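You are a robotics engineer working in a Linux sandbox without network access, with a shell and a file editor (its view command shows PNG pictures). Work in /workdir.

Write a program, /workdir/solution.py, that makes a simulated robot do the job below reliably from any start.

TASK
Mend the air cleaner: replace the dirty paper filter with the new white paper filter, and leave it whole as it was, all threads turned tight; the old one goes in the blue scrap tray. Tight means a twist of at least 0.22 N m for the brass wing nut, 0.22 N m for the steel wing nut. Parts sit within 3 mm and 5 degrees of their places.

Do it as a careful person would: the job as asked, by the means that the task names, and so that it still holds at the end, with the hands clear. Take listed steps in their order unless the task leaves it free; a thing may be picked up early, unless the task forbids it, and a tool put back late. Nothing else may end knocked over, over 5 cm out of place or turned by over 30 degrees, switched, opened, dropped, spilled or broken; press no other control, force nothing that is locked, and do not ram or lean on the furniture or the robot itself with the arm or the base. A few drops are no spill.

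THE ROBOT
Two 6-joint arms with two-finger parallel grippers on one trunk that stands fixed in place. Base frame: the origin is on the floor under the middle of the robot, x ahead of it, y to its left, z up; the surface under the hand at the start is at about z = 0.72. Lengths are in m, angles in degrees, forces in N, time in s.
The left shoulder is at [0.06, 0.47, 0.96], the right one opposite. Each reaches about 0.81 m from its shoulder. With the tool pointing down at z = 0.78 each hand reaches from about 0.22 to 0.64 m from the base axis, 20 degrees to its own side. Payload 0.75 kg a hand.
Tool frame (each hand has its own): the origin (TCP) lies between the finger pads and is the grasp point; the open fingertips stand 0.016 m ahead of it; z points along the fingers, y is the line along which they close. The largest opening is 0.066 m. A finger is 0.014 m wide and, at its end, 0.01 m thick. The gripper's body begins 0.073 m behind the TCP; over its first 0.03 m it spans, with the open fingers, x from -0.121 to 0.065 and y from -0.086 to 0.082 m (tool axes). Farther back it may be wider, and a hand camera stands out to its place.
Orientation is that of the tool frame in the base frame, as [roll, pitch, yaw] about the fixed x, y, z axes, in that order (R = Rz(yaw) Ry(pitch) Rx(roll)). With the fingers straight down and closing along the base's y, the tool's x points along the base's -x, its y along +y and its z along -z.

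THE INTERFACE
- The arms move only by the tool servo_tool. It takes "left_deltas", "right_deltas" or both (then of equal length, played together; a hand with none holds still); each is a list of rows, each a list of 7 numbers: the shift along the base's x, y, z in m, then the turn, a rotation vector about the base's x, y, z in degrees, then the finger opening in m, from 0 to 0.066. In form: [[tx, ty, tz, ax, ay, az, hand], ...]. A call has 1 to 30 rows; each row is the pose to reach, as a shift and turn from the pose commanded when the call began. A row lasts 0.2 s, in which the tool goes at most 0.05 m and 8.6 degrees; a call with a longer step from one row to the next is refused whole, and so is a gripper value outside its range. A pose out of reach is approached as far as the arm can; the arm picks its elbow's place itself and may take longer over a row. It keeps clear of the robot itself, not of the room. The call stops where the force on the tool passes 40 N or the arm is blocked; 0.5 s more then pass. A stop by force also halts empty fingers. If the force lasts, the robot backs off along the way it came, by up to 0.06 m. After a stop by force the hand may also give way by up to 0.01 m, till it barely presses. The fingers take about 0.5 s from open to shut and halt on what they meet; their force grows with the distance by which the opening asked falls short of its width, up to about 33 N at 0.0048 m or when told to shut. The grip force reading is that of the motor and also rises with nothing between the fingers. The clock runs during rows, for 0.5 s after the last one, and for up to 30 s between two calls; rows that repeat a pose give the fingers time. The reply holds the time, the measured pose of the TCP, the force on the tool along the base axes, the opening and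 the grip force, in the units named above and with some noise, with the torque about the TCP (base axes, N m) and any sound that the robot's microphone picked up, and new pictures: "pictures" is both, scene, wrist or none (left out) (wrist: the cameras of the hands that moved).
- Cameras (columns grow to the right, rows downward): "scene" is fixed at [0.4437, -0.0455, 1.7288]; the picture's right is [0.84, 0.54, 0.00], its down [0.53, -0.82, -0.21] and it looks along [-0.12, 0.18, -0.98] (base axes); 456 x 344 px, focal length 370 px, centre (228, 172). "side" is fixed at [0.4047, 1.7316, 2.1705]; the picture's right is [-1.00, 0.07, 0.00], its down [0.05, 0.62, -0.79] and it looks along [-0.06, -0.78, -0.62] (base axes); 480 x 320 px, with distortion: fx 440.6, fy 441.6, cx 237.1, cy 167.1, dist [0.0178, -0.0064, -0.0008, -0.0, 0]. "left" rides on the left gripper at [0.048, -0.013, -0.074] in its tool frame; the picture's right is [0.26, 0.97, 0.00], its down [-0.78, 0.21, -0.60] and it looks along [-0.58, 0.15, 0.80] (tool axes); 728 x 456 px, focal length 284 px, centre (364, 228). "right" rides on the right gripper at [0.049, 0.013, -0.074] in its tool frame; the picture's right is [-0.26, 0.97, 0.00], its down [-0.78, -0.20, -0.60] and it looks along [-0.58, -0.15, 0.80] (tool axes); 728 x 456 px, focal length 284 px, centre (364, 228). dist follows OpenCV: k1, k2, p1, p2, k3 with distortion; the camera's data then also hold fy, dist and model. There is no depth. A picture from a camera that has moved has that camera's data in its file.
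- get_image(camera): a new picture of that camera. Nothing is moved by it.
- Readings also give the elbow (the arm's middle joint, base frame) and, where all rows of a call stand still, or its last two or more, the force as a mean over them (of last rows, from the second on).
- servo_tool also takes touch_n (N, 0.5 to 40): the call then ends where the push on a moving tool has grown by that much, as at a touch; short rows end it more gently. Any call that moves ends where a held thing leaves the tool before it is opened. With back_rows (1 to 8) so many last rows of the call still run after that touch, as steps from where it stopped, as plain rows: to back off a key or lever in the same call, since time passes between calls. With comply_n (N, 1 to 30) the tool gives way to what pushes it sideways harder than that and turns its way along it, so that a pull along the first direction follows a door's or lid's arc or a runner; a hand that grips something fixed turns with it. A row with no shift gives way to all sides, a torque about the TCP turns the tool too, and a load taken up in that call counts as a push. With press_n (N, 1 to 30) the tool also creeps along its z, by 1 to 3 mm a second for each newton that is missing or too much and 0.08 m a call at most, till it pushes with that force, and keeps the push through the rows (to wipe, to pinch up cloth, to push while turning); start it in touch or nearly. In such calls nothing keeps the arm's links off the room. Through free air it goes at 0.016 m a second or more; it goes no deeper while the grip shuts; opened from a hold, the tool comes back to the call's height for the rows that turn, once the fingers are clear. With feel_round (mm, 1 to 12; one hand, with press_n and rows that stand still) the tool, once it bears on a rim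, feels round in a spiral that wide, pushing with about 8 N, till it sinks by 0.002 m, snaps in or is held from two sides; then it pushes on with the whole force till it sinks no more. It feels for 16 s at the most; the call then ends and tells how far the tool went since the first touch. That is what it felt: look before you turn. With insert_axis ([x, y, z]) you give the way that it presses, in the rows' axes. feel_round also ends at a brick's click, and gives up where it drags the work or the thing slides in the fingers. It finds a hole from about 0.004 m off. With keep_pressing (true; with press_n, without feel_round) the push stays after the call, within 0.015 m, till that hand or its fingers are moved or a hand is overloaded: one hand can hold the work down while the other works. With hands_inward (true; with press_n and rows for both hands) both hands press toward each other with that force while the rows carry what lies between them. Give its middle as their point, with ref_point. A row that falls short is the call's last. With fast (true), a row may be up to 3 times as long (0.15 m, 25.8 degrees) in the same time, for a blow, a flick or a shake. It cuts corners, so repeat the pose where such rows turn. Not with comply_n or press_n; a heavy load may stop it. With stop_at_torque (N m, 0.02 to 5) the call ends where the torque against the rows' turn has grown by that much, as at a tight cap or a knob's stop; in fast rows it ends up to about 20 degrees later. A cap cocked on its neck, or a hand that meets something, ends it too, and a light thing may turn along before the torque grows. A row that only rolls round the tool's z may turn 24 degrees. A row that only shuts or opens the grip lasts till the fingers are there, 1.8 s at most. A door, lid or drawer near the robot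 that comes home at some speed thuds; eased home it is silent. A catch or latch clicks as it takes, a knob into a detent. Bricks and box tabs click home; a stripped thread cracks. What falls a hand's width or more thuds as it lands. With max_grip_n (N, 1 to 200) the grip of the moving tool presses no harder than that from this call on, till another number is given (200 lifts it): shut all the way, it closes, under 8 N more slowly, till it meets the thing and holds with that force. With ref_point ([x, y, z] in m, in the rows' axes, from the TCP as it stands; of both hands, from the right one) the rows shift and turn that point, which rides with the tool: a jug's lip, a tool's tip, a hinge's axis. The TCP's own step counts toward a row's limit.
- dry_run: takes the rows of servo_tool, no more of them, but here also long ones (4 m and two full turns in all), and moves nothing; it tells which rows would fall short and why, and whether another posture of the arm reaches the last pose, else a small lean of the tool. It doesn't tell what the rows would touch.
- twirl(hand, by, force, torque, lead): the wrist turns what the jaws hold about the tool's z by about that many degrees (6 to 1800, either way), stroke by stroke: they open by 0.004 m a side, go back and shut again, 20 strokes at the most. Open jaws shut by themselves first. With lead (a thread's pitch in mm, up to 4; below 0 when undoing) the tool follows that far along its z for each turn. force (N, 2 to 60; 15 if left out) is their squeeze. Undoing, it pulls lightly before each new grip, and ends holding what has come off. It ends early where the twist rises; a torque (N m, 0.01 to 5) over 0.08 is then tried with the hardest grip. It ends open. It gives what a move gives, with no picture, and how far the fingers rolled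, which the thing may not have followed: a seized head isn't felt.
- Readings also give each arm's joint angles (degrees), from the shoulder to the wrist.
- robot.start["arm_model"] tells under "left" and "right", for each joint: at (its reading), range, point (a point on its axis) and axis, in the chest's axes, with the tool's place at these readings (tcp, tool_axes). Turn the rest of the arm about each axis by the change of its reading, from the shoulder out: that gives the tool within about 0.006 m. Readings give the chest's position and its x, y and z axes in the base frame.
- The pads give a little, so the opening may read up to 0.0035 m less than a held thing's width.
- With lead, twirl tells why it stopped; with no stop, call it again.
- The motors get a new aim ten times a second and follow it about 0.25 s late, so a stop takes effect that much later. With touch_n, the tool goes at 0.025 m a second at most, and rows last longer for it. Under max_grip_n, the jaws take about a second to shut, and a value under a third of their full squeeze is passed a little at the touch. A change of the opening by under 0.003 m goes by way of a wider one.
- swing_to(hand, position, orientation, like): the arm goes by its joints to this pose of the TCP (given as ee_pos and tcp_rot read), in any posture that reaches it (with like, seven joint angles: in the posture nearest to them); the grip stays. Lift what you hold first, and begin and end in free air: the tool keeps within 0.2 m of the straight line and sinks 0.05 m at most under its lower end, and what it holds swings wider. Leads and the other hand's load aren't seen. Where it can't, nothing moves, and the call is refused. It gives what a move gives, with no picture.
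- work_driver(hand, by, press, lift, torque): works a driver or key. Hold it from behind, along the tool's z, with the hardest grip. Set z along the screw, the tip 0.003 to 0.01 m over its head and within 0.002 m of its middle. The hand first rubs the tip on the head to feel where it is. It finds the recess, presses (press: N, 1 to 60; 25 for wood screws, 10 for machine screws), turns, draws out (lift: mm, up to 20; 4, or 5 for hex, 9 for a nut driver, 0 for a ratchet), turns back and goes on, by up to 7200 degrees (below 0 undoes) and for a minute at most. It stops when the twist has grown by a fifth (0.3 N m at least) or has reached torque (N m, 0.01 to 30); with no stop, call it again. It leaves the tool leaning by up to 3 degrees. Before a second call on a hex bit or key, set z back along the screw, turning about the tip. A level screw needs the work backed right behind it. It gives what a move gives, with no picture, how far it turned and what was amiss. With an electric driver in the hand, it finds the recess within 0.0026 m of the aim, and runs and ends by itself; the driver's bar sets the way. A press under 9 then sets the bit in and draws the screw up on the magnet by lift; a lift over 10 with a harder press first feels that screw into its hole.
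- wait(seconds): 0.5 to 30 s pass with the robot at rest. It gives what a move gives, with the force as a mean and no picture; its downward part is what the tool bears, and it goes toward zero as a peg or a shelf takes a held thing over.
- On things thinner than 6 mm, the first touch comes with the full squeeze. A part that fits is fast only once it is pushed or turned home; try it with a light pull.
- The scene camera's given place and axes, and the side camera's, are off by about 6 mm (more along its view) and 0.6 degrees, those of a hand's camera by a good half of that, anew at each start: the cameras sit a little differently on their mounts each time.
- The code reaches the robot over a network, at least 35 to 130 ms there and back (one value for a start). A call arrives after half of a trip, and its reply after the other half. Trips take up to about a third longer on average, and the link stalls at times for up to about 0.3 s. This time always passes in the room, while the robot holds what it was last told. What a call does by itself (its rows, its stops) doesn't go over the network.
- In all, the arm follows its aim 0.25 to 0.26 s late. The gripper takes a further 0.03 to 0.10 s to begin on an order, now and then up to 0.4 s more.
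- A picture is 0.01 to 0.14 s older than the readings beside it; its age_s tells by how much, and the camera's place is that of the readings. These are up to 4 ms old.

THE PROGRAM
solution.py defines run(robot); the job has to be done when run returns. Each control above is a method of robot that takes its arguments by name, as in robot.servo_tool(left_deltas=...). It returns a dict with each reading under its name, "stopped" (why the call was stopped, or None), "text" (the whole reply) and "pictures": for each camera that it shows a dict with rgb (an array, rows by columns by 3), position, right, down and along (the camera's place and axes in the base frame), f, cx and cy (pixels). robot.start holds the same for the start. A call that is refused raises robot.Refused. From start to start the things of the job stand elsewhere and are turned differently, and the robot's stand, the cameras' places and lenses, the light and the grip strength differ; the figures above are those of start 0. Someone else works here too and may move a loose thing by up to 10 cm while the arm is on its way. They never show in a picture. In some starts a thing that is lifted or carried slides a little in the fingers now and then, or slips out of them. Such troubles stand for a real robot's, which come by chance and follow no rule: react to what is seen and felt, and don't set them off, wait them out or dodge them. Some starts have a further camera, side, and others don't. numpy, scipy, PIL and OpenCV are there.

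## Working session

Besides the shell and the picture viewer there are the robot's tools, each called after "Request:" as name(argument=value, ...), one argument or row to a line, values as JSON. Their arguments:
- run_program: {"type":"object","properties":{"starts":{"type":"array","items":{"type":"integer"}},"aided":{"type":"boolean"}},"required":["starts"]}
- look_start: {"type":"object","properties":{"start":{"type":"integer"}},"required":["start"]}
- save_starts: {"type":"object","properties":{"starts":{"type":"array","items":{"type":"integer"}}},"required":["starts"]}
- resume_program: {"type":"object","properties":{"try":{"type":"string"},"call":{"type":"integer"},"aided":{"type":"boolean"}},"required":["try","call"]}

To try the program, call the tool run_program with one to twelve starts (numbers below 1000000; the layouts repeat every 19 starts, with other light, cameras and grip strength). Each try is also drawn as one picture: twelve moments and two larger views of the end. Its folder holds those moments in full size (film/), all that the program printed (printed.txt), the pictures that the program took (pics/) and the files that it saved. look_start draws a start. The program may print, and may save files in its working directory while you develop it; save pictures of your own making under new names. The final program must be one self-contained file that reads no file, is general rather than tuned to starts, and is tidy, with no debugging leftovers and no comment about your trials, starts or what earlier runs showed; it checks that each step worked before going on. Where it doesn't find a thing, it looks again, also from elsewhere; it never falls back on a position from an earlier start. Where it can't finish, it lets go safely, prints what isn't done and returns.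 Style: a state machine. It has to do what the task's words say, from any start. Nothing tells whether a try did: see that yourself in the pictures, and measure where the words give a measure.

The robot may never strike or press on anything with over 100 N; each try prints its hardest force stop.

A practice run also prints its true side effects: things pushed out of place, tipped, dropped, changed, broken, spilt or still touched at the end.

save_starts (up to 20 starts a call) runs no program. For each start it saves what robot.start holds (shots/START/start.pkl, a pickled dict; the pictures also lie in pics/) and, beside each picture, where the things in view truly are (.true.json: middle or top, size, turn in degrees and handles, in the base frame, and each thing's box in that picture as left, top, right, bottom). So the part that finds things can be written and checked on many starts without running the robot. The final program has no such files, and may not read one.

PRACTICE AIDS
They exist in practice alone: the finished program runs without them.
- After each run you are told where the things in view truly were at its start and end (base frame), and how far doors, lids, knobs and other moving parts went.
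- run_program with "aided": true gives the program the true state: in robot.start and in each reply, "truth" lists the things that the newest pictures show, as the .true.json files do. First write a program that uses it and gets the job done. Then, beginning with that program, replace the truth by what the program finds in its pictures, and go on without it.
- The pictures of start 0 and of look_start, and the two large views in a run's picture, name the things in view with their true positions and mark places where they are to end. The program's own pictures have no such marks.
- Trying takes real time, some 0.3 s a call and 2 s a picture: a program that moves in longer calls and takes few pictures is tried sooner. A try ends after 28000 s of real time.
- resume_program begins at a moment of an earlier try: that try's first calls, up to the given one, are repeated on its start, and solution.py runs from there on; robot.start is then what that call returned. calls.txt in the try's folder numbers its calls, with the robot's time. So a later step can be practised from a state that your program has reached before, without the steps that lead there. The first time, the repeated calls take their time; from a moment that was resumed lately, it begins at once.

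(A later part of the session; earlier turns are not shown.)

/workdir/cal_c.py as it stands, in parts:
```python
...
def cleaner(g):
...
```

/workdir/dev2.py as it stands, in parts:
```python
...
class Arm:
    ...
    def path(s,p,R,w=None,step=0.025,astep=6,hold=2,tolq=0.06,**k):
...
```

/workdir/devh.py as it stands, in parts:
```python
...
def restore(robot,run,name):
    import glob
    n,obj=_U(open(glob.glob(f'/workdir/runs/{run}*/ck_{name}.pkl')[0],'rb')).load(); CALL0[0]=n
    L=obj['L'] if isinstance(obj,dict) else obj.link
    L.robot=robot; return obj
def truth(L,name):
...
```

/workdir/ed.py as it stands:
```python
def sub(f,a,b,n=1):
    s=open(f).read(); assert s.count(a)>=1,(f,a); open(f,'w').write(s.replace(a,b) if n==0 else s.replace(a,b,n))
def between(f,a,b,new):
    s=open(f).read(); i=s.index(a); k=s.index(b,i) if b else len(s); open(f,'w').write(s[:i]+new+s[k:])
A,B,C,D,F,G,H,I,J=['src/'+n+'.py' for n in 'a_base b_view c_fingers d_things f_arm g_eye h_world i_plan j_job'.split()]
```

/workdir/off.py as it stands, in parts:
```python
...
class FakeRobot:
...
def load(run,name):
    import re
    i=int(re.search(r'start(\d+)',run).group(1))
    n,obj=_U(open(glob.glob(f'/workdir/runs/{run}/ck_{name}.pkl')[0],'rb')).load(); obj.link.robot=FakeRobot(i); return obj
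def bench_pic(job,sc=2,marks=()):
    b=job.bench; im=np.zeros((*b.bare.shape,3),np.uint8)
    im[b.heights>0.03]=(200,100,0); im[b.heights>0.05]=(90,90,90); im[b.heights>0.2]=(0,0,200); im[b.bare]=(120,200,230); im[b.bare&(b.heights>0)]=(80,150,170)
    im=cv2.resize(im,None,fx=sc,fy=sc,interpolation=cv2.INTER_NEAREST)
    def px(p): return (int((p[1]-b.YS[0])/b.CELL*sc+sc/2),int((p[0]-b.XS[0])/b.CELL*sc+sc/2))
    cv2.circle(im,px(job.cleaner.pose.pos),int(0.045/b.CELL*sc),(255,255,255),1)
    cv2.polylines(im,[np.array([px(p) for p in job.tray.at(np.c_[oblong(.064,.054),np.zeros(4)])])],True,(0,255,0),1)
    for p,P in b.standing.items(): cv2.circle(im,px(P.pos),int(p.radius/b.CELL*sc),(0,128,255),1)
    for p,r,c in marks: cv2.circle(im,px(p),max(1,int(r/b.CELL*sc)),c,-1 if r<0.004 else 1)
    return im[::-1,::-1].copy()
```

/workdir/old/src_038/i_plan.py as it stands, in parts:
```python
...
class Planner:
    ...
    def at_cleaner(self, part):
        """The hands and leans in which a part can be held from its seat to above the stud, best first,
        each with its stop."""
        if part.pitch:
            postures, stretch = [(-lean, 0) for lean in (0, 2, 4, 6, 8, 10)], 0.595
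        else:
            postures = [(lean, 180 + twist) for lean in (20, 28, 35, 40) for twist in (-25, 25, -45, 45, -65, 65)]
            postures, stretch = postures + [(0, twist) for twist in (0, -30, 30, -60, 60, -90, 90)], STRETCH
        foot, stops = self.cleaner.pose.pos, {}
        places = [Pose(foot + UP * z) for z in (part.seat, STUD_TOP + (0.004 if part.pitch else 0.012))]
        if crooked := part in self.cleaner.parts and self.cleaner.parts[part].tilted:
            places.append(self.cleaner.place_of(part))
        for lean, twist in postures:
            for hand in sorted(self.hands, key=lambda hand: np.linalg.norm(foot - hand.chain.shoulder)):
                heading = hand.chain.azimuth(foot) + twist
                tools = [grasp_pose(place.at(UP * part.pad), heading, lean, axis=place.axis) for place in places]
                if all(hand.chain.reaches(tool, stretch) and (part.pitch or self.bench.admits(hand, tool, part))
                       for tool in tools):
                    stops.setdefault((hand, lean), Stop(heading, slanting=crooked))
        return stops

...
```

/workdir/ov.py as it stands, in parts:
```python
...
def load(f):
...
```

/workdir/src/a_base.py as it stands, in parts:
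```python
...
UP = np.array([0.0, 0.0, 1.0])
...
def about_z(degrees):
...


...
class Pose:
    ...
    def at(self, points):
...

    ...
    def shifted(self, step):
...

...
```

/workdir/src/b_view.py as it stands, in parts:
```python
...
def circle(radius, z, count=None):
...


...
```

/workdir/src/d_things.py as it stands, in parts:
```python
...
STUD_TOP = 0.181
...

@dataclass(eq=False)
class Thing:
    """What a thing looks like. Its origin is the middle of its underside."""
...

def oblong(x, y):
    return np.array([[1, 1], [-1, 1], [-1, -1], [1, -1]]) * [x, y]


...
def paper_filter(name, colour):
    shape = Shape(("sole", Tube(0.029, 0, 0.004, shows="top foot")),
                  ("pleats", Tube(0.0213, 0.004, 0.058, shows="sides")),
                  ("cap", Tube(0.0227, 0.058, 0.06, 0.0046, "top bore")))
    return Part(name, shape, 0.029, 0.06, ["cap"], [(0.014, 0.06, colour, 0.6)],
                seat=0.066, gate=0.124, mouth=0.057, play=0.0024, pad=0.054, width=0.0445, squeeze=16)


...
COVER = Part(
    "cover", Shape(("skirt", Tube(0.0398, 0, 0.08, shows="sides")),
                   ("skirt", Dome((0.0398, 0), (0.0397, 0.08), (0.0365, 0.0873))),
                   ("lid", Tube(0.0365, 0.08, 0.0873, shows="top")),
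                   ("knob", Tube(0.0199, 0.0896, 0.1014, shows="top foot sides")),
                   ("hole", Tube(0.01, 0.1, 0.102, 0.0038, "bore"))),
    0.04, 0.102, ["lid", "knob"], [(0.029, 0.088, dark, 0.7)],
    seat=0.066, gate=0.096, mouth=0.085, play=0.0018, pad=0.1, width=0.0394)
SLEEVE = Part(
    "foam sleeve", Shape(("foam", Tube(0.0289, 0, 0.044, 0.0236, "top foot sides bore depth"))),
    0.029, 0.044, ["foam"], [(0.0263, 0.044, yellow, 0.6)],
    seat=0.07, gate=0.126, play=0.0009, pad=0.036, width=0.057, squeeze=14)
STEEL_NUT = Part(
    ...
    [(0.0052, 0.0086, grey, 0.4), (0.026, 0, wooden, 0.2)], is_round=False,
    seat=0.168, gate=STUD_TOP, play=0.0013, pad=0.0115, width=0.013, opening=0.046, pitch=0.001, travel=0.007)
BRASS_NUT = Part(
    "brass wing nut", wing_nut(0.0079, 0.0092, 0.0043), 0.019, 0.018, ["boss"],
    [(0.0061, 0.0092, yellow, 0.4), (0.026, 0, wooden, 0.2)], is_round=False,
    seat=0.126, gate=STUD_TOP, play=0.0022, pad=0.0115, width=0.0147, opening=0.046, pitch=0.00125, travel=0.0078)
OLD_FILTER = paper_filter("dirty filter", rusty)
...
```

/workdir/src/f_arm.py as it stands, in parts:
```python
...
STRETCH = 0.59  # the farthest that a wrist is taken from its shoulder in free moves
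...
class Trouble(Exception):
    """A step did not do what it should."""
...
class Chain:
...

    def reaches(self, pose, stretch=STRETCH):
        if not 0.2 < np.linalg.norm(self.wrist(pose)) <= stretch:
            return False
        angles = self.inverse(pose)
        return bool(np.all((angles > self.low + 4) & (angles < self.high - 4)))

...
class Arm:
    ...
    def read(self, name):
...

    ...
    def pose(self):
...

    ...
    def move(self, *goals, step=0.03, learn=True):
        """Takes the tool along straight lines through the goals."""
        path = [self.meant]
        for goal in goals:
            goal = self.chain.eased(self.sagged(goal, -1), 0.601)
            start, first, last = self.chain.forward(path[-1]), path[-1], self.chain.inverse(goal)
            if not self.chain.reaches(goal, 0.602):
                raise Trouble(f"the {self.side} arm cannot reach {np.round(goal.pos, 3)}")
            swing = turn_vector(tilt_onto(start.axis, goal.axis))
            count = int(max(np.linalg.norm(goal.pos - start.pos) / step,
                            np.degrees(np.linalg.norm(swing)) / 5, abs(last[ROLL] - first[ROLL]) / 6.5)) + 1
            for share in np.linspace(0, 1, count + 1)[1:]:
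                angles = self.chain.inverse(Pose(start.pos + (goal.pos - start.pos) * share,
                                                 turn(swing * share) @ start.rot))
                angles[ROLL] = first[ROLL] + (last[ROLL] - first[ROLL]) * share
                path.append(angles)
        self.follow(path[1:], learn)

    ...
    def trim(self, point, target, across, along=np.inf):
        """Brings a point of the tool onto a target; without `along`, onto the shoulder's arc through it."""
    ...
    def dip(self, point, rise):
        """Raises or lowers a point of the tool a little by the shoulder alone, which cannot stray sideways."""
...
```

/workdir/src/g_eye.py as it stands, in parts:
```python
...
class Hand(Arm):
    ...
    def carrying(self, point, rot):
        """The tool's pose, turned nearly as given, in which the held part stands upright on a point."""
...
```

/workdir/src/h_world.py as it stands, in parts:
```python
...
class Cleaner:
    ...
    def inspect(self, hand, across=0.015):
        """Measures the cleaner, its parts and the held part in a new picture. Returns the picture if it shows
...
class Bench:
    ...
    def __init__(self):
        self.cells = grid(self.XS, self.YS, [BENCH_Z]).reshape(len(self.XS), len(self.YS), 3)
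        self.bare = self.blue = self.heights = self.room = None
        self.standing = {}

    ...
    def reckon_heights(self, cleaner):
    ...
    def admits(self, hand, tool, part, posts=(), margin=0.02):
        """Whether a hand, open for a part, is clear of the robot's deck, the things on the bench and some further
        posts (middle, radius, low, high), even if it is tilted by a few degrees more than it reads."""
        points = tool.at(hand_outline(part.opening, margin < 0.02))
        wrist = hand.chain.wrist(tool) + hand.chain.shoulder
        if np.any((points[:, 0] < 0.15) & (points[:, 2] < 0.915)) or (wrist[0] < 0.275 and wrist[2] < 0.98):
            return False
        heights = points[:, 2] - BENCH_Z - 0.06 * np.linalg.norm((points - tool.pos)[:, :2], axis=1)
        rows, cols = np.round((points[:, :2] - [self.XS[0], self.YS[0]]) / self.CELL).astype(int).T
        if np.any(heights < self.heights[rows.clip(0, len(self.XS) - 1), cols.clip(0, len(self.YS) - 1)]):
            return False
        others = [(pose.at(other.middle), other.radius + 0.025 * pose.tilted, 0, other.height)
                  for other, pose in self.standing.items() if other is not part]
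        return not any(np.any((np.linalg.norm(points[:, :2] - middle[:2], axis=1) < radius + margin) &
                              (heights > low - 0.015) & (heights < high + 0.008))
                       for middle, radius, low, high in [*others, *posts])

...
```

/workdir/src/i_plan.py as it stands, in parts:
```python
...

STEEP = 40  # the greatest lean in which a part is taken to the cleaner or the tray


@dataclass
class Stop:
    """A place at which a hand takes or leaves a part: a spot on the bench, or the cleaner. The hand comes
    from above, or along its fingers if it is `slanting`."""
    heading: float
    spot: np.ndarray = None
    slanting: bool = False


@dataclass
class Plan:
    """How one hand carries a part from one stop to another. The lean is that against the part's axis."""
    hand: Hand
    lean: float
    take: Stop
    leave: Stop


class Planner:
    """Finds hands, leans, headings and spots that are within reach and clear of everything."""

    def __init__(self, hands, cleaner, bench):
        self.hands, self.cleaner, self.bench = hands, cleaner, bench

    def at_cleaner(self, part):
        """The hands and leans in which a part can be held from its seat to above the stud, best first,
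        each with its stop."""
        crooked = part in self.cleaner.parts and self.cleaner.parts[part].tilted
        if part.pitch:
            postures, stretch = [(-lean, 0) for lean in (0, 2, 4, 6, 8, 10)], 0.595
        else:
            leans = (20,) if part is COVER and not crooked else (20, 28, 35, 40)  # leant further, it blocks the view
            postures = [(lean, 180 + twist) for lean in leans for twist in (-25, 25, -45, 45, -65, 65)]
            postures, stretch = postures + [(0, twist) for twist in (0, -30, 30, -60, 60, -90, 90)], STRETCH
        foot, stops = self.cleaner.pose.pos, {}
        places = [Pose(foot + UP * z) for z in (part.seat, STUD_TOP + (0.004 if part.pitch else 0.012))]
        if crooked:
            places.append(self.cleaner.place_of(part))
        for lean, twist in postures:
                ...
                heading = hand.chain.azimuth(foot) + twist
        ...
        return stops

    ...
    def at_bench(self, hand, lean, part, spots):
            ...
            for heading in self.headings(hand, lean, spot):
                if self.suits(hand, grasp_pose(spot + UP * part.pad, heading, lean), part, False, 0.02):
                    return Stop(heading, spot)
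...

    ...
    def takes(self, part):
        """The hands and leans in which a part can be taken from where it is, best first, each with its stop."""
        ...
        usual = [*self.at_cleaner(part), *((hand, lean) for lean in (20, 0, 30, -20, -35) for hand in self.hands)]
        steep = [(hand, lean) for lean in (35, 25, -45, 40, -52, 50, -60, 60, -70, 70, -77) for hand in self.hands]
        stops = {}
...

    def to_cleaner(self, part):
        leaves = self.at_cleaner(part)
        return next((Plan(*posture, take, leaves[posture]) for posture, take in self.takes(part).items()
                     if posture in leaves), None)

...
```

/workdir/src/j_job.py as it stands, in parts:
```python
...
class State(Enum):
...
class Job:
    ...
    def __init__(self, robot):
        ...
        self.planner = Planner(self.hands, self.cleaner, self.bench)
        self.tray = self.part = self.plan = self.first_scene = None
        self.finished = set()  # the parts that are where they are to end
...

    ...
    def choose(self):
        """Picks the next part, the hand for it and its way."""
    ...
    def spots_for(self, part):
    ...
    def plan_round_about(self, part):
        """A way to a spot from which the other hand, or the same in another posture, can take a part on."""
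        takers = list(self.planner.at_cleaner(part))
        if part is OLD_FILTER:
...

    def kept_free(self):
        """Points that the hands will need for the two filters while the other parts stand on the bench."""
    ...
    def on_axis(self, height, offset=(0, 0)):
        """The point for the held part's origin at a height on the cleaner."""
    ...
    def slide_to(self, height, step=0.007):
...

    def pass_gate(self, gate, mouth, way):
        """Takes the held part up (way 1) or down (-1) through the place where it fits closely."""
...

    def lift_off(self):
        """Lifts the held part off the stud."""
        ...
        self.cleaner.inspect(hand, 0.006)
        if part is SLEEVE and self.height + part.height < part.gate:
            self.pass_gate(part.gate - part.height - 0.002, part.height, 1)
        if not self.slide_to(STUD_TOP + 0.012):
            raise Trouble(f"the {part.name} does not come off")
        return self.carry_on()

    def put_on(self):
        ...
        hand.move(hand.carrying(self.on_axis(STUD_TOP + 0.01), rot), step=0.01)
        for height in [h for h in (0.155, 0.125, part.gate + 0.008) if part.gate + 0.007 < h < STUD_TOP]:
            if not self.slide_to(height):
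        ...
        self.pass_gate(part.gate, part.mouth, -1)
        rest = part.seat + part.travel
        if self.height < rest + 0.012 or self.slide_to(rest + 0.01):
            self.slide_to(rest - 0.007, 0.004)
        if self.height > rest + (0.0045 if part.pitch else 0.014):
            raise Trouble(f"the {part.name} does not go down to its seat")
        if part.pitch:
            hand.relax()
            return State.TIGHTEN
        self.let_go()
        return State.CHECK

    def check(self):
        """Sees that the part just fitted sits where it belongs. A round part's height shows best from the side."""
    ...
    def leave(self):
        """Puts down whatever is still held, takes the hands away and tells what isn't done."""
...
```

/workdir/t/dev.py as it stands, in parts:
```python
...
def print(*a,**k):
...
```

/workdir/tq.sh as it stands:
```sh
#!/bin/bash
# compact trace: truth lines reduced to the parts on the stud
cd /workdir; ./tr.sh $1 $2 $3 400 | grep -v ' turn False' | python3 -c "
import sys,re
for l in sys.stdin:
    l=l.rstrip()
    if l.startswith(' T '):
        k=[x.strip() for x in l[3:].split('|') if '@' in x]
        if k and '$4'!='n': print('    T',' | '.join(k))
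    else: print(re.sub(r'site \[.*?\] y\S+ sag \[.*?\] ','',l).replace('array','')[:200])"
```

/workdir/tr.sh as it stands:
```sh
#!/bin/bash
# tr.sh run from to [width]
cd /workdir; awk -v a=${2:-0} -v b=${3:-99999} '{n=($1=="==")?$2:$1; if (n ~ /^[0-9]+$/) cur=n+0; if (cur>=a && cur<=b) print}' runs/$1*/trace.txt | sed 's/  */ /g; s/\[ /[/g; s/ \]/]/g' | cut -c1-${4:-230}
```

```bash
cd /workdir; ./tq.sh 039_start71 95 122; echo ...; ./tq.sh 039_start71 305 345; python3 - <<'EOF'
import pickle
L=pickle.load(open('/workdir/runs/039_start71/log.pkl','rb'))
for n in range(322,336):
    a,k,o=L[n-1]
    if o: print(n,a,o.get('right_ee_pos'),o.get('right_width'),o.get('right_gripper_force'),o.get('right_contact_force'),o.get('stopped'))
EOF
```

```text
 100 trim 6 rounds left [1.4 0.5 0.2]
 101 grip (0, 200.0) w 0.0374 f 27.7
== 102 LIFT_OFF cover sim 233 real 393
 103 inspect ok dirty[0. 0. 66.] brass[0. 0. 126.] foam [0. 0. 70.] HELD [-0.7 0.4 66.] tilt [0.3 0.4] hold [-36.1 0.1 100.3] H0.83/24 1.0 1.0 1.0 d0.0! b0.0! f0.0!
    T cover@[1 0] z66 t0
 111 slide TROUBLE off [-1.6 0.4 -75.4] F [-1.1, -1.1, -0.4] h 117.6
LIFT_OFF: the right arm stopped: stopped in row 2 (right hand): the held thing left the tool; the commanded pose is now the measured one
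== 111 RECOVER cover sim 255 real 457
 113 grip (0.066,) w 0.0658 f 0.0
== 114 SURVEY cover sim 259 real 461
 119 inspect ok cover[-0.7 -0.7 65.4] 0.85 0.75 0.75 c0.93
    T cover@[-1 0] z67 t3
 119 bears cover True [-0.5 -0.9 -0.3] 0.75 c0.93
== 119 CHOOSE cover sim 266 real 474
 plan right lean 20 take -158 None leave 172 [0.595 -0.305 0.72]
== 119 GRASP cover sim 266 real 475
 122 inspect ok cover[0.1 -0.7 66.] 0.8 0.8 0.89 0.89 c0.8
    T cover@[-1 0] z67 t3
...
 307 inspect ok dirty[0.4 -0.4 63.7] 0.97 0.98 0.98 d0.98
    T dirty@[0 0] z66 t0
 309 inspect ok dirty[0.3 -0.4 64.6] 0.97 0.98 0.98 d0.97
    T dirty@[0 0] z66 t0
 311 inspect ok dirty[0.5 -0.3 65.8] 0.96 0.99 0.99 d0.93
    T dirty@[0 0] z66 t0
 314 trim 3 rounds left [3.5 0.5 0.7]
 316 slide True off [-0.6 0.1 -0.4] F [1.3, 0.9, 2.9]
 316 trim 0 rounds left [0.2 0.6 0.2]
 317 grip (0, 16) w 0.0438 f 13.7
== 318 LIFT_OFF dirty filter sim 602 real 916
 319 inspect ok HELD [-0.7 -0.1 65.4] tilt [-0.1 -0.2] hold [-16.4 -0.4 57.2] H0.97/1 0.99 0.99 0.99
    T dirty@[0 1] z66 t0
 332 slide TROUBLE off [-0.2 0.3 -40.6] F [0.3, 0.4, -6.3] h 152.4
LIFT_OFF: the dirty filter has slipped out of the fingers
== 332 RECOVER dirty filter sim 617 real 934
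RECOVER: the right arm stopped: stopped in row 1 (right hand): the held thing left the tool; the commanded pose is now the measured one
== 333 RECOVER dirty filter sim 618 real 936
 335 grip (0.066,) w 0.0657 f 0.0
== 336 SURVEY dirty filter sim 622 real 938
 341 inspect ok dirty[0.1 -0.9 66.2] 0.93 0.98 0.98 d0.97
    T dirty@[0 0] z66 t0
 341 bears dirty filter True [0.1 -0.9 0.2] 0.98 d0.97
== 341 CHOOSE dirty filter sim 629 real 948
 plan right lean 20 take -158 None leave -129 [0.4514 -0.2331 0.724]
== 341 GRASP dirty filter sim 629 real 948
 344 inspect ok dirty[-0.4 -0.9 62.8] 0.9 0.98 0.98 d0.98
    T dirty@[0 0] z66 t0
322 servo_tool [0.4505, -0.0559, 0.8633] 0.0438 14.4 [0.0, 0.2, -6.9] None
323 servo_tool [0.4508, -0.0556, 0.87] 0.0438 14.4 [-0.4, -0.3, -7.9] None
324 servo_tool [0.4503, -0.056, 0.8761] 0.0438 13.9 [0.1, -1.0, -7.3] None
325 servo_tool [0.4501, -0.0562, 0.8839] 0.0438 14.1 [-0.2, 0.0, -6.4] None
326 servo_tool [0.4503, -0.056, 0.8901] 0.0438 14.0 [-0.8, 0.7, -6.5] None
327 servo_tool [0.4503, -0.0563, 0.8961] 0.0438 14.1 [0.7, 0.5, -6.9] None
328 servo_tool [0.4503, -0.0561, 0.9036] 0.0438 14.0 [-0.1, 0.3, -6.9] None
329 servo_tool [0.4503, -0.0563, 0.9097] 0.0438 13.8 [-0.1, -0.4, -7.4] None
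330 servo_tool [0.451, -0.0552, 0.9171] 0.0438 14.2 [-0.8, 0.3, -6.5] None
331 servo_tool [0.4509, -0.0553, 0.9241] 0.0438 13.6 [0.4, -0.2, -6.5] None
332 servo_tool [0.4511, -0.0554, 0.9311] 0.0391 0.1 [0.3, 0.4, -6.3] None
333 servo_tool [0.4518, -0.0552, 0.9326] 0.0103 0.0 [-3.8, -2.5, -2.2] stopped in row 1 (right hand): the held thing left the tool; the commanded pose is now the measured one
334 servo_tool [0.4521, -0.0549, 0.9341] 0.0003 0.0 [-0.3, -0.2, -5.5] None
335 servo_tool [0.4523, -0.0543, 0.935] 0.0657 0.0 [4.7, 5.8, -2.2] None
```

```bash
cd /workdir; ./tq.sh 039_start72 480 523; python3 - <<'EOF'
import pickle
L=pickle.load(open('/workdir/runs/039_start72/log.pkl','rb'))
for n in range(505,521):
    a,k,o=L[n-1]
    if o: print(n,a,o.get('left_ee_pos'),o.get('left_tcp_rot'),o.get('left_width'),o.get('left_contact_force'),[t['centre'] for t in o.get('truth',[]) if 'foam' in t['name']])
EOF
python3 vv.py 039_start72 502,522 2 180,40,560,400 2.4
```

```text
 480 hold [-11.1 0.2 42.3] ax [18. -0.3] w 0.0569 H0.93/1 T foam [380 237] z35 t1 | base [0.455, 0.1] y-90.0
== 480 PUT_ON foam sleeve sim 890 real 1301
 482 inspect ok new f[-0.5 1.2 64.8] brass[0.2 -0.6 127.3] HELD [42. -101.9 208.9] tilt [-0.2 0.7] hold [-11.1 0.2 42.3] H0.94/1 0.99 0.99 0.99 n0.96 b0.9
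    T brass@[0 0] z126 t0 y97.0 | white@[1 0] z66 t0
 484 inspect ok new f[-0.4 0.8 65.2] brass[-0. 0.3 126.] HELD [9.7 5. 205.4] tilt [-0.3 0.7] hold [-11.1 0.3 42.4] H0.96/1 0.86 0.98 0.98 n0.9 b0.93
    T brass@[0 0] z126 t0 y97.0 | foam@[6 -10] z205 t0 | white@[1 0] z66 t0
 491 slide True off [0.5 -0.8 0.8] F [1.5, -1.9, 5.1] h 155.8
 492 inspect ok new f[-0.1 0.9 66.4] brass[-0. 0. 125.4] HELD [-0.3 2.5 155.5] tilt [-0.1 0.2] hold [-11.1 0.3 42.4] H0.95/1 0.97 0.96 0.96 n0.94 b0.9
    T brass@[0 0] z126 t0 y97.0 | foam@[3 0] z156 t0 | white@[1 0] z66 t0
 495 slide True off [-0.9 -0.9 -0.2] F [-1.4, 1.3, 2.6] h 133.8
 496 inspect ok new f[-0.1 0.9 66.4] brass[0. 0.2 126.9] HELD [0.4 0.2 134.1] tilt [0. 0.1] hold [-11. 0.2 42.5] H0.95/1 0.89 0.93 0.93 n0.91! b0.85
    T brass@[0 0] z126 t0 y97.0 | foam@[1 -1] z134 t0 | white@[1 0] z66 t0
 498 inspect ok new f[-0.1 0.9 66.4] brass[0. 0.3 127.2] HELD [0.7 0.1 130.9] tilt [0.2 0.3] hold [-11.1 0.3 42.5] H0.93/1 0.88 0.96 0.96 n0.95! b0.86
    T brass@[0 0] z126 t0 y97.0 | foam@[1 -1] z131 t0 | white@[1 0] z66 t0
 505 trim 7 rounds left [2.2 0.2 0.2]
 506 dip F [-1.7, 1.8, 2.8] h 118.8 at [0.1 -0.3 118.8]
 512 slide True off [0.5 -0.1 0.6] F [0.8, -1.2, 3.6] h 80.7
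 516 slide False off [0.7 -0.8 7.2] F [-0.9, 0.2, 9.7] h 70.3
 518 grip (0.066,) w 0.0659 f 0.1
== 519 CHECK foam sleeve sim 940 real 1381
 522 inspect ok new f[0.1 1.7 65.8] brass[0.1 0.1 126.9] foam [-0.1 2.8 70.4] 0.89 0.92 0.92 n0.97 b0.92 f0.93
    T brass@[0 0] z126 t0 y97.0 | foam@[3 0] z70 t0 | white@[1 0] z66 t0
 522 bears foam sleeve True [0. 2.9 0.3] 0.9 f0.93
CHECK: the foam sleeve is not on its seat
== 522 RECOVER foam sleeve sim 947 real 1392
505 servo_tool [0.4538, 0.1007, 0.8888] [-175.9, -16.3, -69.9] 0.0565 [-2.2, 2.9, 2.6] [[0.456, 0.099, 0.87]]
506 servo_tool [0.453, 0.1006, 0.8795] [-176.4, -15.7, -69.7] 0.0565 [-1.7, 1.8, 2.8] [[0.455, 0.099, 0.861]]
507 servo_tool [0.4532, 0.1017, 0.8722] [-176.1, -16.5, -69.9] 0.0565 [9.5, -10.9, -1.9] [[0.456, 0.1, 0.854]]
508 servo_tool [0.4532, 0.1012, 0.8668] [-176.0, -17.0, -70.0] 0.0565 [0.1, -1.5, 4.3] [[0.456, 0.1, 0.848]]
509 servo_tool [0.4535, 0.1016, 0.8602] [-176.0, -16.8, -70.0] 0.0565 [1.0, -0.9, 3.4] [[0.457, 0.1, 0.842]]
510 servo_tool [0.4538, 0.1014, 0.8534] [-175.9, -16.8, -70.0] 0.0565 [2.3, -1.9, 4.3] [[0.457, 0.1, 0.835]]
511 servo_tool [0.4542, 0.1013, 0.8476] [-175.9, -16.8, -70.1] 0.0565 [1.6, -1.8, 4.0] [[0.458, 0.1, 0.829]]
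512 servo_tool [0.4543, 0.1012, 0.8413] [-175.9, -16.8, -70.0] 0.0565 [0.8, -1.2, 3.6] [[0.458, 0.1, 0.823]]
513 servo_tool [0.4544, 0.1013, 0.8374] [-176.0, -16.8, -70.0] 0.0565 [1.1, 0.1, 3.4] [[0.458, 0.1, 0.819]]
514 servo_tool [0.4546, 0.101, 0.8346] [-176.0, -16.8, -70.0] 0.0565 [1.3, -1.3, 4.3] [[0.458, 0.1, 0.816]]
515 servo_tool [0.4542, 0.1009, 0.8313] [-176.0, -16.8, -69.9] 0.0565 [0.7, -2.4, 4.3] [[0.458, 0.1, 0.812]]
516 servo_tool [0.4546, 0.1005, 0.8309] [-175.9, -17.0, -70.0] 0.0565 [-0.9, 0.2, 9.7] [[0.458, 0.1, 0.812]]
517 servo_tool [0.4546, 0.1005, 0.8308] [-175.9, -17.0, -70.0] 0.0565 [2.4, -1.0, 1.3] [[0.458, 0.1, 0.812]]
518 servo_tool [0.4553, 0.1003, 0.8311] [-175.9, -17.2, -70.0] 0.0659 [3.5, -2.6, -0.6] [[0.458, 0.1, 0.812]]
519 servo_tool [0.4552, 0.1009, 0.8646] [-175.8, -17.0, -70.3] 0.0659 [-1.2, 0.1, -6.3] [[0.458, 0.1, 0.812]]
520 servo_tool [0.4242, 0.1289, 0.9563] [-171.3, 1.3, -143.2] 0.0659 [9.9, -8.9, -0.3] [[0.458, 0.1, 0.812]]Traceback (most recent call last):
  File "/workdir/vv.py", line 34, in <module>
    cv2.imwrite('/workdir/tmp/a.png',mont([draw(*getview(run,n,off),box,sc) for n in ns],cols,[str(n) for n in ns]))
                                                 ~~~~~~~^^^^^^^^^^^
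  File "/workdir/vv.py", line 16, in getview
    r=[r for r in recs(run) if r[0]==n][-1]; v=View(loadpic(picfile(run,n,off))); v.tool=Pose(r[2],r[3]); v.camera=v.tool@Pose(r[4],r[5]); v.blind=finger_mask(v,v.tool,r[6]); v.width=r[6]
      ~~~~~~~~~~~~~~~~~~~~~~~~~~~~~~~~~^^^^
IndexError: list index out of range
```

View /workdir/tmp/a.png

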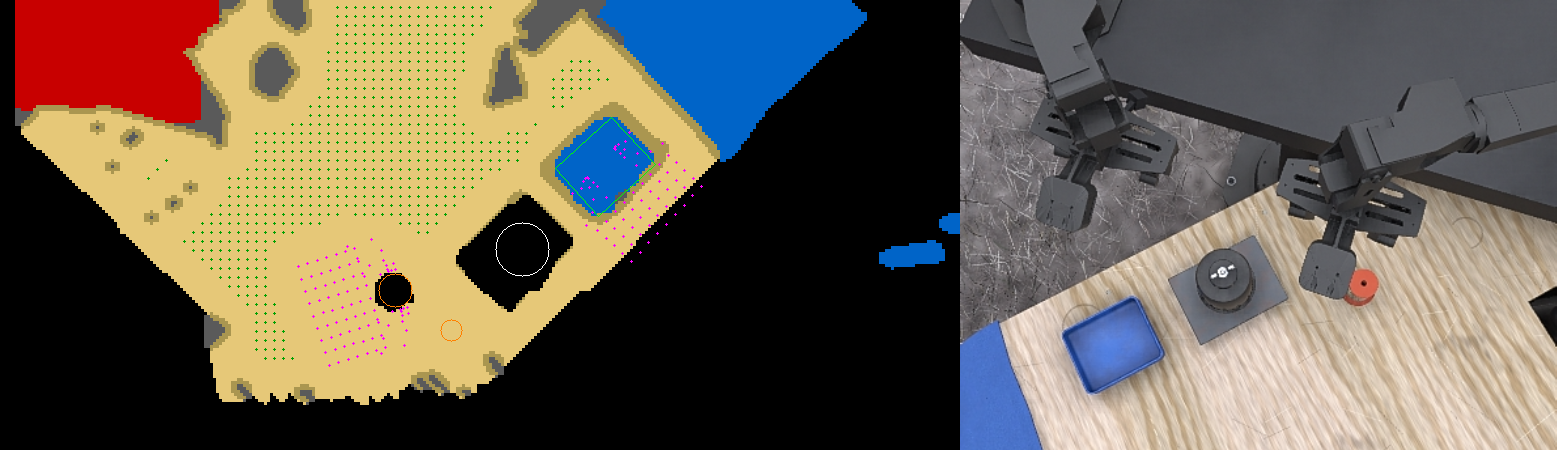

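```bash
cd /workdir; cat > /tmp/e.py <<'EOF'
from ed import *
between(D,"@dataclass(eq=False)\nclass Part(Thing):","def oblong",'''@dataclass
class Gate:
    """A height of a part over the bench at which an opening in it has to be aimed with care."""
    height: float
    mouth: float  # how high that opening is on the part
    play: float  # how far off the middle it may be
    beyond: float = -0.008  # how far the part is sent on from there
    through: float = -0.003  # how far it has to get


@dataclass(eq=False)
class Part(Thing):
    """A loose part of the cleaner."""
    seat: float = 0.0  # the height over the bench at which it belongs
    gates: tuple = ()  # on its way down
    pad: float = 0.0  # the height on the part at which the finger pads take it
    width: float = 0.0
    opening: float = 0.066
    squeeze: float = 200.0
    pitch: float = 0.0
    travel: float = 0.0  # the length of thread between resting on the stud and tight


''')
sub(D,"seat=0.066, gate=0.124, mouth=0.057, play=0.0024, pad=0.054, width=0.0445, squeeze=16)",
 "seat=0.066, gates=(Gate(0.124, 0.057, 0.0024), Gate(0.08, 0.057, 0.0008, -0.0055, -0.0022)),\n                pad=0.054, width=0.0445, squeeze=16)")
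sub(D,"seat=0.066, gate=0.096, mouth=0.085, play=0.0018, pad=0.1, width=0.0394)","seat=0.066, gates=(Gate(0.096, 0.085, 0.0018), Gate(0.07, 0, 0.0013, -0.006, -0.001)), pad=0.1, width=0.0394)")
sub(D,"seat=0.07, gate=0.126, play=0.0009, pad=0.036, width=0.057, squeeze=14)","seat=0.07, gates=(Gate(0.126, 0, 0.0009), Gate(0.07, 0, 0.0015, -0.002, 0.003)), pad=0.036, width=0.057, squeeze=14)\nSLEEVE_EXIT = Gate(0.08, SLEEVE.height, 0.0009, 0.008, 0.003)  # where its top meets the filter's cap on the way up")
sub(D,"seat=0.168, gate=STUD_TOP, play=0.0013, pad","seat=0.168, gates=(Gate(STUD_TOP, 0, 0.0013),), pad")
sub(D,"seat=0.126, gate=STUD_TOP, play=0.0022, pad","seat=0.126, gates=(Gate(STUD_TOP, 0, 0.0022),), pad")
between(J,"    def pass_gate(self","    def lift_off",'''    def pass_gate(self, gate):
        """Takes the held part up or down through a gate, feeling round it if need be. Returns whether it got through."""
        hand, way = self.hand, np.sign(gate.beyond)
        round_about = 1.3 * gate.play * circle(1.0, 0, 6)[0][[0, 2, 4, 1, 3, 5], :2]
        for offset in np.vstack([np.zeros((3, 2)), round_about]):
            hand.move(hand.carrying(self.on_axis(gate.height - way * 0.0045, offset), hand.pose.rot), step=0.005)
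            self.cleaner.inspect(hand, 0.006)
            point = hand.hold.at(UP * gate.mouth)
            hand.trim(point, self.on_axis(gate.height + gate.mouth, offset), min(0.0005, 0.35 * gate.play))
            hand.dip(point, gate.height + gate.beyond - self.height)
            if way * (self.height - gate.height - gate.through) > 0:
                return True
        return False

''')
sub(J,'''        if part is SLEEVE and self.height + part.height < part.gate:
            self.pass_gate(part.gate - part.height - 0.002, part.height, 1)
        if not self.slide_to(STUD_TOP + 0.012):
''','''        caught = part is SLEEVE and self.height < SLEEVE_EXIT.height + 0.002 and not self.pass_gate(SLEEVE_EXIT)
        if caught or not self.slide_to(STUD_TOP + 0.012):
''')
between(J,"        for height in [h for h in (0.155","        if self.height > rest",'''        rest = part.seat + part.travel
        for gate in part.gates:
            for height in (0.155, 0.125, gate.height + 0.008):
                if gate.height + 0.007 < height < min(self.height - 0.003, STUD_TOP):
                    if not self.slide_to(height):
                        raise Trouble(f"the {part.name} meets something on the cleaner")
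                    self.cleaner.inspect(hand, 0.008)
            if not self.pass_gate(gate) and self.height > rest + 0.006:
                raise Trouble(f"the {part.name} does not pass along the stud")
        if part is not SLEEVE and (self.height < rest + 0.012 or self.slide_to(rest + 0.01)):
            self.slide_to(rest - 0.007, 0.004)
''')
sub(J,"if self.height > rest + (0.0045 if part.pitch else 0.014):","if self.height > rest + (0.0045 if part.pitch else 0.006):")
sub(J,"takers = list(self.planner.at_cleaner(part))","takers = list(self.planner.leaves(part))")
sub(I,'''        crooked = part in self.cleaner.parts and self.cleaner.parts[part].tilted
        if part.pitch:''','''        if part.pitch:''')
sub(I,'''            leans = (20,) if part is COVER and not crooked else (20, 28, 35, 40)  # leant further, it blocks the view
            postures = [(lean, 180 + twist) for lean in leans for''','''            postures = [(lean, 180 + twist) for lean in (20, 28, 35, 40) for''')
sub(I,"        if crooked:\n","        if crooked := part in self.cleaner.parts and self.cleaner.parts[part].tilted:\n")
sub(I,'''    def to_cleaner(self, part):
        leaves = self.at_cleaner(part)
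''','''    def leaves(self, part):
        """The hands and leans in which a part can be put on the cleaner. Leant far, the cover hides all of it."""
        return {(hand, lean): stop for (hand, lean), stop in self.at_cleaner(part).items()
                if part is not COVER or lean <= 20}

    def to_cleaner(self, part):
        leaves = self.leaves(part)
''')
sub(F,'''    def reaches(self, pose, stretch=STRETCH):''','''    def reaches(self, pose, stretch=STRETCH, spare=4):''')
sub(F,"(angles > self.low + 4) & (angles < self.high - 4)","(angles > self.low + spare) & (angles < self.high - spare)")
sub(F,"if not self.chain.reaches(goal, 0.602):","if not self.chain.reaches(goal, 0.602, 1.5):")
EOF
python3 /tmp/e.py; cat > t/seq.py <<'EOF'
# offline: whole plan sequence from each first CHOOSE checkpoint
exec(open('/workdir/off.py').read())
import time,re
def sim(j,verbose):
    out=[]
    for _ in range(20):
        try: s=j.choose()
        except Trouble as e: out.append('STUCK '+j.part.name); break
        if s is State.LEAVE: break
        p,part=j.plan,j.part
        j.cleaner.parts.pop(part,None); j.bench.standing.pop(part,None)
        if p.leave.spot is None: j.cleaner.parts[part]=Pose(UP*part.seat); j.finished.add(part); w='C'
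        else:
            j.bench.standing[part]=Pose(p.leave.spot+np.r_[rng.normal(0,0.002,2),0],about_z(p.leave.heading)); w=f'{p.leave.spot[0]:.2f},{p.leave.spot[1]:.2f}'
            if part is OLD_FILTER and np.linalg.norm(p.leave.spot-j.tray.pos)<0.025: j.finished.add(part); w='T'
        out.append(f"{part.name[:2]}:{p.hand.side[0]}{p.lean}{'S'*p.take.slanting}>{w}")
    return out
rng=np.random.default_rng(int(sys.argv[1])); seen=set()
for d in sorted(sum((glob.glob(f'/workdir/runs/{r}*') for r in sys.argv[2:]),[]),reverse=True):
    run=os.path.basename(d); lay=int(run.split('start')[1])%19
    if lay in seen and len(sys.argv)>3: continue
    seen.add(lay)
    f=sorted(glob.glob(d+'/ck_*CHOOSE.pkl'),key=lambda s:int(s.split('ck_')[1].split('_')[0]))[0]
    j=load(run,f.split('ck_')[1][:-4]); j.bench.reckon_heights(j.cleaner.pose)
    if int(sys.argv[1]): j.cleaner.pose=j.cleaner.pose.shifted(rng.normal(0,0.004,3))
    t=time.time(); o=sim(j,0); print(lay,run[4:],f'{time.time()-t:.0f}s',len(o),' '.join(o),flush=True)
EOF
python3 t/seq.py 0 029 030 031 039
```

```text
17 start74 5s 10 st:l-4>0.45,0.16 co:l20>0.57,0.10 fo:l20>0.54,0.24 br:l-4>0.36,0.13 di:r20>T ne:l20>C br:l-4>C fo:l20>C co:l20>C st:l-4>C
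15 start72 5s 10 st:l0>0.57,0.21 co:l20>0.61,0.33 fo:l20>0.37,0.25 br:l0>0.49,0.43 di:l35>T ne:l20>C br:l0>C fo:l20>C co:l20>C st:l0>C
14 start71 4s 10 st:r0>0.55,-0.17 co:r20>0.60,-0.30 fo:r20>0.37,0.09 br:r0>0.37,-0.35 di:r20>T ne:l35>C br:r0>C fo:r20>C co:r20>C st:r0>C
13 start70 4s 9 st:r0>0.30,0.04 co:r35>0.61,-0.06 fo:r20>0.45,-0.20 br:r0>0.30,-0.03 di:r20>T ne:l35>C br:r0>C fo:r20>C STUCK cover
9 start66 3s 10 st:l0>0.54,0.15 co:l20>0.54,0.28 fo:l20>0.51,0.42 br:l0>0.33,0.30 di:l20>T ne:l20>C br:l0>C fo:l20>C co:l20>C st:l0>C
6 start63 4s 10 st:r0>0.54,-0.14 co:r20>0.55,-0.27 fo:r20>0.48,-0.36 br:r0>0.36,-0.36 di:r20>T ne:l28>C br:r0>C fo:r20>C co:r20>C st:r0>C
1 start58 3s 10 st:l0>0.40,0.16 co:l20>0.43,0.28 fo:l20>0.39,0.04 br:l0>0.49,0.10 di:l20>T ne:l20>C br:l0>C fo:l20>C co:l20>C st:l0>C
0 start57 4s 10 st:l0>0.43,0.21 co:l20>0.55,0.12 fo:l20>0.54,0.27 br:l0>0.34,0.19 di:r28>T ne:l20>C br:l0>C fo:l20>C co:l20>C st:l0>C
5 start43 3s 10 st:l0>0.49,0.15 co:l20>0.49,0.28 fo:l20>0.48,0.04 br:l0>0.45,0.40 di:l20>T ne:l20>C br:l0>C fo:l20>C co:l20>C st:l0>C
4 start42 4s 10 st:l0>0.49,0.10 co:l20>0.49,0.24 fo:l20>0.45,0.37 br:l0>0.30,0.19 di:r20>T ne:l20>C br:l0>C fo:l20>C co:l20>C st:l0>C
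2 start40 4s 10 st:l0>0.31,0.25 co:l20>0.48,0.01 fo:l20>0.43,0.28 br:l0>0.54,0.19 di:l20>T ne:l20>C br:l0>C fo:l20>C co:l20>C st:l0>C
```

```bash
cd /workdir; cat > /tmp/e.py <<'EOF'
from ed import *
between(I,"    def leaves(self, part):","    def to_cleaner","")
sub(I,"leaves = self.leaves(part)","leaves = self.at_cleaner(part)")
sub(J,"self.planner.leaves(part)","self.planner.at_cleaner(part)")
sub(I,'''            postures = [(lean, 180 + twist) for lean in (20, 28, 35, 40) for''','''            leans = (20, 46) if part is COVER else (20, 28, 35, 40)  # in between, the cover hides all of the cleaner
            postures = [(lean, 180 + twist) for lean in leans for''')
sub(I,"STEEP = 40 ","STEEP = 46 ")
sub(I,"for lean in (35, 25, -45, 40, -52, 50, -60, 60, -70, 70, -77)","for lean in (35, 25, -45, 40, -52, 50, -60, 60, -70, 70, -77)")
EOF
python3 /tmp/e.py; python3 t/seq.py 0 029 030 031 039; for s in 1 2 3; do python3 t/seq.py $s 03?_start{70,32}; done
```

```text
17 start74 3s 10 st:l-4>0.45,0.16 co:l20>0.57,0.10 fo:l20>0.54,0.24 br:l-4>0.36,0.13 di:r20>T ne:l20>C br:l-4>C fo:l20>C co:l20>C st:l-4>C
15 start72 4s 10 st:l0>0.57,0.21 co:l20>0.61,0.33 fo:l20>0.37,0.25 br:l0>0.49,0.43 di:l35>T ne:l20>C br:l0>C fo:l20>C co:l20>C st:l0>C
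14 start71 4s 10 st:r0>0.55,-0.17 co:r20>0.60,-0.30 fo:r20>0.37,0.09 br:r0>0.37,-0.35 di:r20>T ne:l35>C br:r0>C fo:r20>C co:r20>C st:r0>C
13 start70 6s 9 st:r0>0.30,0.04 co:r46>0.60,-0.06 fo:r20>0.45,-0.20 br:r0>0.30,-0.03 di:r20>T ne:l35>C br:r0>C fo:r20>C STUCK cover
9 start66 4s 10 st:l0>0.54,0.15 co:l20>0.54,0.28 fo:l20>0.51,0.42 br:l0>0.33,0.30 di:l20>T ne:l20>C br:l0>C fo:l20>C co:l20>C st:l0>C
6 start63 5s 10 st:r0>0.54,-0.14 co:r20>0.55,-0.27 fo:r20>0.48,-0.36 br:r0>0.36,-0.36 di:r20>T ne:l28>C br:r0>C fo:r20>C co:r20>C st:r0>C
1 start58 3s 10 st:l0>0.40,0.16 co:l20>0.43,0.28 fo:l20>0.39,0.04 br:l0>0.49,0.10 di:l20>T ne:l20>C br:l0>C fo:l20>C co:l20>C st:l0>C
0 start57 4s 10 st:l0>0.43,0.21 co:l20>0.55,0.12 fo:l20>0.54,0.27 br:l0>0.34,0.19 di:r28>T ne:l20>C br:l0>C fo:l20>C co:l20>C st:l0>C
5 start43 4s 10 st:l0>0.49,0.15 co:l20>0.49,0.28 fo:l20>0.48,0.04 br:l0>0.45,0.40 di:l20>T ne:l20>C br:l0>C fo:l20>C co:l20>C st:l0>C
4 start42 5s 10 st:l0>0.49,0.10 co:l20>0.49,0.24 fo:l20>0.45,0.37 br:l0>0.30,0.19 di:r20>T ne:l20>C br:l0>C fo:l20>C co:l20>C st:l0>C
2 start40 4s 10 st:l0>0.31,0.25 co:l20>0.48,0.01 fo:l20>0.43,0.28 br:l0>0.54,0.19 di:l20>T ne:l20>C br:l0>C fo:l20>C co:l46>C st:l0>C
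13 start70 7s 9 st:r0>0.30,0.04 co:r46>0.60,-0.06 fo:r20>0.45,-0.20 br:r0>0.30,-0.03 di:r20>T ne:l35>C br:r0>C fo:r20>C STUCK cover
13 start70 7s 9 st:r0>0.30,0.04 co:r46>0.61,-0.06 fo:r20>0.45,-0.20 br:r0>0.30,-0.03 di:r20>T ne:l35>C br:r0>C fo:r20>C STUCK cover
13 start70 6s 9 st:r0>0.30,0.04 co:r46>0.61,-0.06 fo:r20>0.45,-0.20 br:r0>0.30,-0.05 di:r20>T ne:l35>C br:r0>C fo:r20>C STUCK cover
```

```bash
cd /workdir; cat > t/p70b.py <<'EOF'
import sys; sys.argv=['',0]
exec(open('/workdir/t/seq.py').read())
j=load('039_start70',[f for f in sorted(os.listdir('runs/039_start70')) if 'CHOOSE' in f and len(f.split('_')[1])==2][0][3:-4]); print(sim(j,0))
print([(h.side,l,round(s.heading)) for (h,l),s in j.planner.at_cleaner(COVER).items()])
print([(h.side,l,round(s.heading)) for (h,l),s in j.planner.takes(COVER).items()])
print(j.bench.standing[COVER].pos,j.finished,j.cleaner.parts.keys().__len__())
EOF
python3 t/p70b.py | cut -c1-400
```

```text
['st:r0>0.30,0.04', 'co:r46>0.60,-0.06', 'fo:r20>0.45,-0.20', 'br:r0>0.30,-0.03', 'di:r20>T', 'ne:l35>C', 'br:r0>C', 'fo:r20>C', 'STUCK cover']
[('right', 20, 203), ('right', 46, 203), ('left', 46, 100)]
[('right', 30, 237), ('right', -35, 37)]
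[ 0.5963 -0.0648  0.72  ] {Part(name='brass wing nut', shape=<__main__.Shape object at 0x7f8e8e4b6210>, radius=0.019, height=0.018, rings=['boss'], paints=[(0.0061, 0.0092, <function yellow at 0x7f8e8e5925c0>, 0.4), (0.026, 0, <function wooden at 0x7f8e8e592200>, 0.2)], is_round=False, seat=0.126, gates=(Gate(height=0.181, mouth=0, play=0.0022, beyond=-0.008, through=-0.003),), pad=0.0115, width=0
```

```bash
cd /workdir; cat > /tmp/e.py <<'EOF'
from ed import *
sub(J,"self.tray = self.part = self.plan","self.part = self.plan")
sub(J,"self.tray","self.bench.tray",0)
sub(H,"self.bare = self.blue = self.heights = self.room = None","self.bare = self.blue = self.heights = self.room = self.tray = None")
sub(H,'''        others = [(pose.at(other.middle), other.radius + 0.025 * pose.tilted, 0, other.height)
                  for other, pose in self.standing.items() if other is not part]
''','''        others = [(pose.at(other.middle), other.radius + 0.025 * pose.tilted, 0, other.height)
                  for other, pose in ({OLD_FILTER: self.tray} | self.standing).items() if other is not part]
''')
sub(H,'''        """Whether a hand, open for a part, is clear of the robot's deck, the things on the bench and some further
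        posts (middle, radius, low, high), even if it is tilted by a few degrees more than it reads."""''',
'''        """Whether a hand, open for a part, is clear of the robot's deck, the things on the bench, the dirty filter's
        place in the tray and some further posts (middle, radius, low, high), even if it is tilted by a few degrees
        more than it reads."""''')
sub(I,"part, False, 0.02):","part, False, 0.025):")
s=open('off.py').read()
s=s.replace("obj.link.robot=FakeRobot(i); return obj","obj.link.robot=FakeRobot(i)\n    if hasattr(obj,'tray'): obj.bench.tray=obj.tray\n    return obj").replace("job.tray.at","b.tray.at"); open('off.py','w').write(s)
sub('devh.py',"    L.robot=robot; return obj","    if hasattr(obj,'tray'): obj.bench.tray=obj.tray\n    L.robot=robot; return obj")
sub('t/seq.py',"j.tray","j.bench.tray")
EOF
python3 /tmp/e.py; python3 t/seq.py 0 029 030 031 039; for s in 1 2 3; do python3 t/seq.py $s 03?_start{70,32}; done;  python3 t/seq.py 0 030_start32
```

```text
17 start74 5s 10 st:l-4>0.45,0.16 co:l20>0.57,0.10 fo:l20>0.54,0.24 br:l-4>0.36,0.15 di:r20>T ne:l20>C br:l-4>C fo:l20>C co:l20>C st:l-4>C
15 start72 5s 10 st:l0>0.57,0.21 co:l20>0.61,0.33 fo:l20>0.37,0.25 br:l0>0.49,0.43 di:l35>T ne:l20>C br:l0>C fo:l20>C co:l20>C st:l0>C
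14 start71 7s 10 st:r0>0.58,-0.23 co:r20>0.57,-0.33 fo:r20>0.37,-0.36 br:r-10>0.58,-0.15 di:r20>T ne:l35>C br:r-8>C fo:r20>C co:r20>C st:r0>C
13 start70 6s 10 st:r0>0.30,0.04 co:l46>0.54,0.06 fo:r20>0.58,-0.33 br:r0>0.43,-0.20 di:r20>T ne:l35>C br:r0>C fo:r20>C co:l46>C st:r0>C
9 start66 3s 10 st:l0>0.54,0.19 co:l20>0.55,0.33 fo:l20>0.48,0.45 br:l0>0.33,0.30 di:l20>T ne:l20>C br:l0>C fo:l20>C co:l20>C st:l0>C
6 start63 4s 4 st:r0>0.54,-0.15 co:r20>0.55,-0.29 fo:r20>0.40,-0.36 STUCK brass wing nut
1 start58 3s 10 st:l0>0.40,0.16 co:l20>0.45,0.30 fo:l20>0.39,0.04 br:l0>0.49,0.10 di:l20>T ne:l20>C br:l0>C fo:l20>C co:l20>C st:l0>C
0 start57 5s 10 st:l0>0.43,0.21 co:l20>0.55,0.12 fo:l20>0.55,0.25 br:l0>0.34,0.19 di:r28>T ne:l20>C br:l0>C fo:l20>C co:l20>C st:l0>C
5 start43 5s 10 st:l0>0.49,0.15 co:l20>0.49,0.28 fo:l20>0.51,0.06 br:l0>0.43,0.42 di:l20>T ne:l20>C br:l0>C fo:l20>C co:l20>C st:l0>C
4 start42 5s 10 st:l0>0.51,0.12 co:l20>0.51,0.25 fo:l20>0.43,0.37 br:l0>0.33,0.19 di:r20>T ne:l20>C br:l0>C fo:l20>C co:l20>C st:l0>C
2 start40 6s 10 st:l0>0.31,0.25 co:l20>0.48,0.03 fo:l20>0.43,0.28 br:l0>0.54,0.19 di:l28>T ne:l20>C br:l0>C fo:l20>C co:l20>C st:l0>C
13 start70 5s 10 st:r0>0.30,0.04 co:l46>0.54,0.06 fo:r20>0.58,-0.33 br:r0>0.43,-0.20 di:r20>T ne:l35>C br:r0>C fo:r20>C co:l46>C st:r0>C
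13 start70 6s 10 st:r0>0.30,0.04 co:l46>0.54,0.06 fo:r20>0.58,-0.33 br:r0>0.43,-0.20 di:r20>T ne:l35>C br:r0>C fo:r20>C co:l46>C st:r0>C
13 start70 6s 10 st:r0>0.30,0.04 co:l46>0.55,0.04 fo:r20>0.58,-0.33 br:r0>0.30,-0.05 di:r20>T ne:l35>C br:r0>C fo:r20>C co:l46>C st:r0>C
13 start32 5s 10 st:r0>0.30,0.03 co:r20>0.48,-0.48 fo:r20>0.55,-0.35 br:r0>0.46,-0.23 di:r20>T ne:l35>C br:r0>C fo:r20>C co:r20>C st:r0>C
```

```bash
cd /workdir; cat > t/p63b.py <<'EOF'
import sys; A=sys.argv[1:]; sys.argv=['',0]
exec(open('/workdir/t/seq.py').read())
ims=[]
for run in A:
    f=sorted(glob.glob(f'runs/{run}/ck_*CHOOSE.pkl'),key=lambda s:int(s.split('ck_')[1].split('_')[0]))[0]
    j=load(run,f.split('ck_')[1][:-4]); j.bench.reckon_heights(j.cleaner.pose)
    for _ in range(3):
        j.choose(); p,part=j.plan,j.part; j.cleaner.parts.pop(part); j.bench.standing[part]=Pose(p.leave.spot,about_z(p.leave.heading))
    j.part=BRASS_NUT; kf=j.kept_free(); sp=j.spots_for(BRASS_NUT); h=j.hands[1]
    print([(h.side,l) for h,l in j.planner.at_cleaner(BRASS_NUT)])
    im=bench_pic(j,3,[(s,0.002,(0,160,0)) for s in sp]+[(p,0.001,(255,0,255)) for p in kf if p[2]<0.75]+[(h.chain.shoulder,0.57,(255,255,255))]); ims.append(im[:, 250:])
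cv2.imwrite('tmp/a.png',np.hstack(ims))
EOF
python3 t/p63b.py 039_start63 039_start71
```

```text
[('right', 0), ('right', -2), ('right', -4), ('right', -6), ('right', -8), ('right', -10)]
[('right', 0), ('right', -2), ('right', -4), ('right', -6), ('right', -8), ('right', -10)]
```

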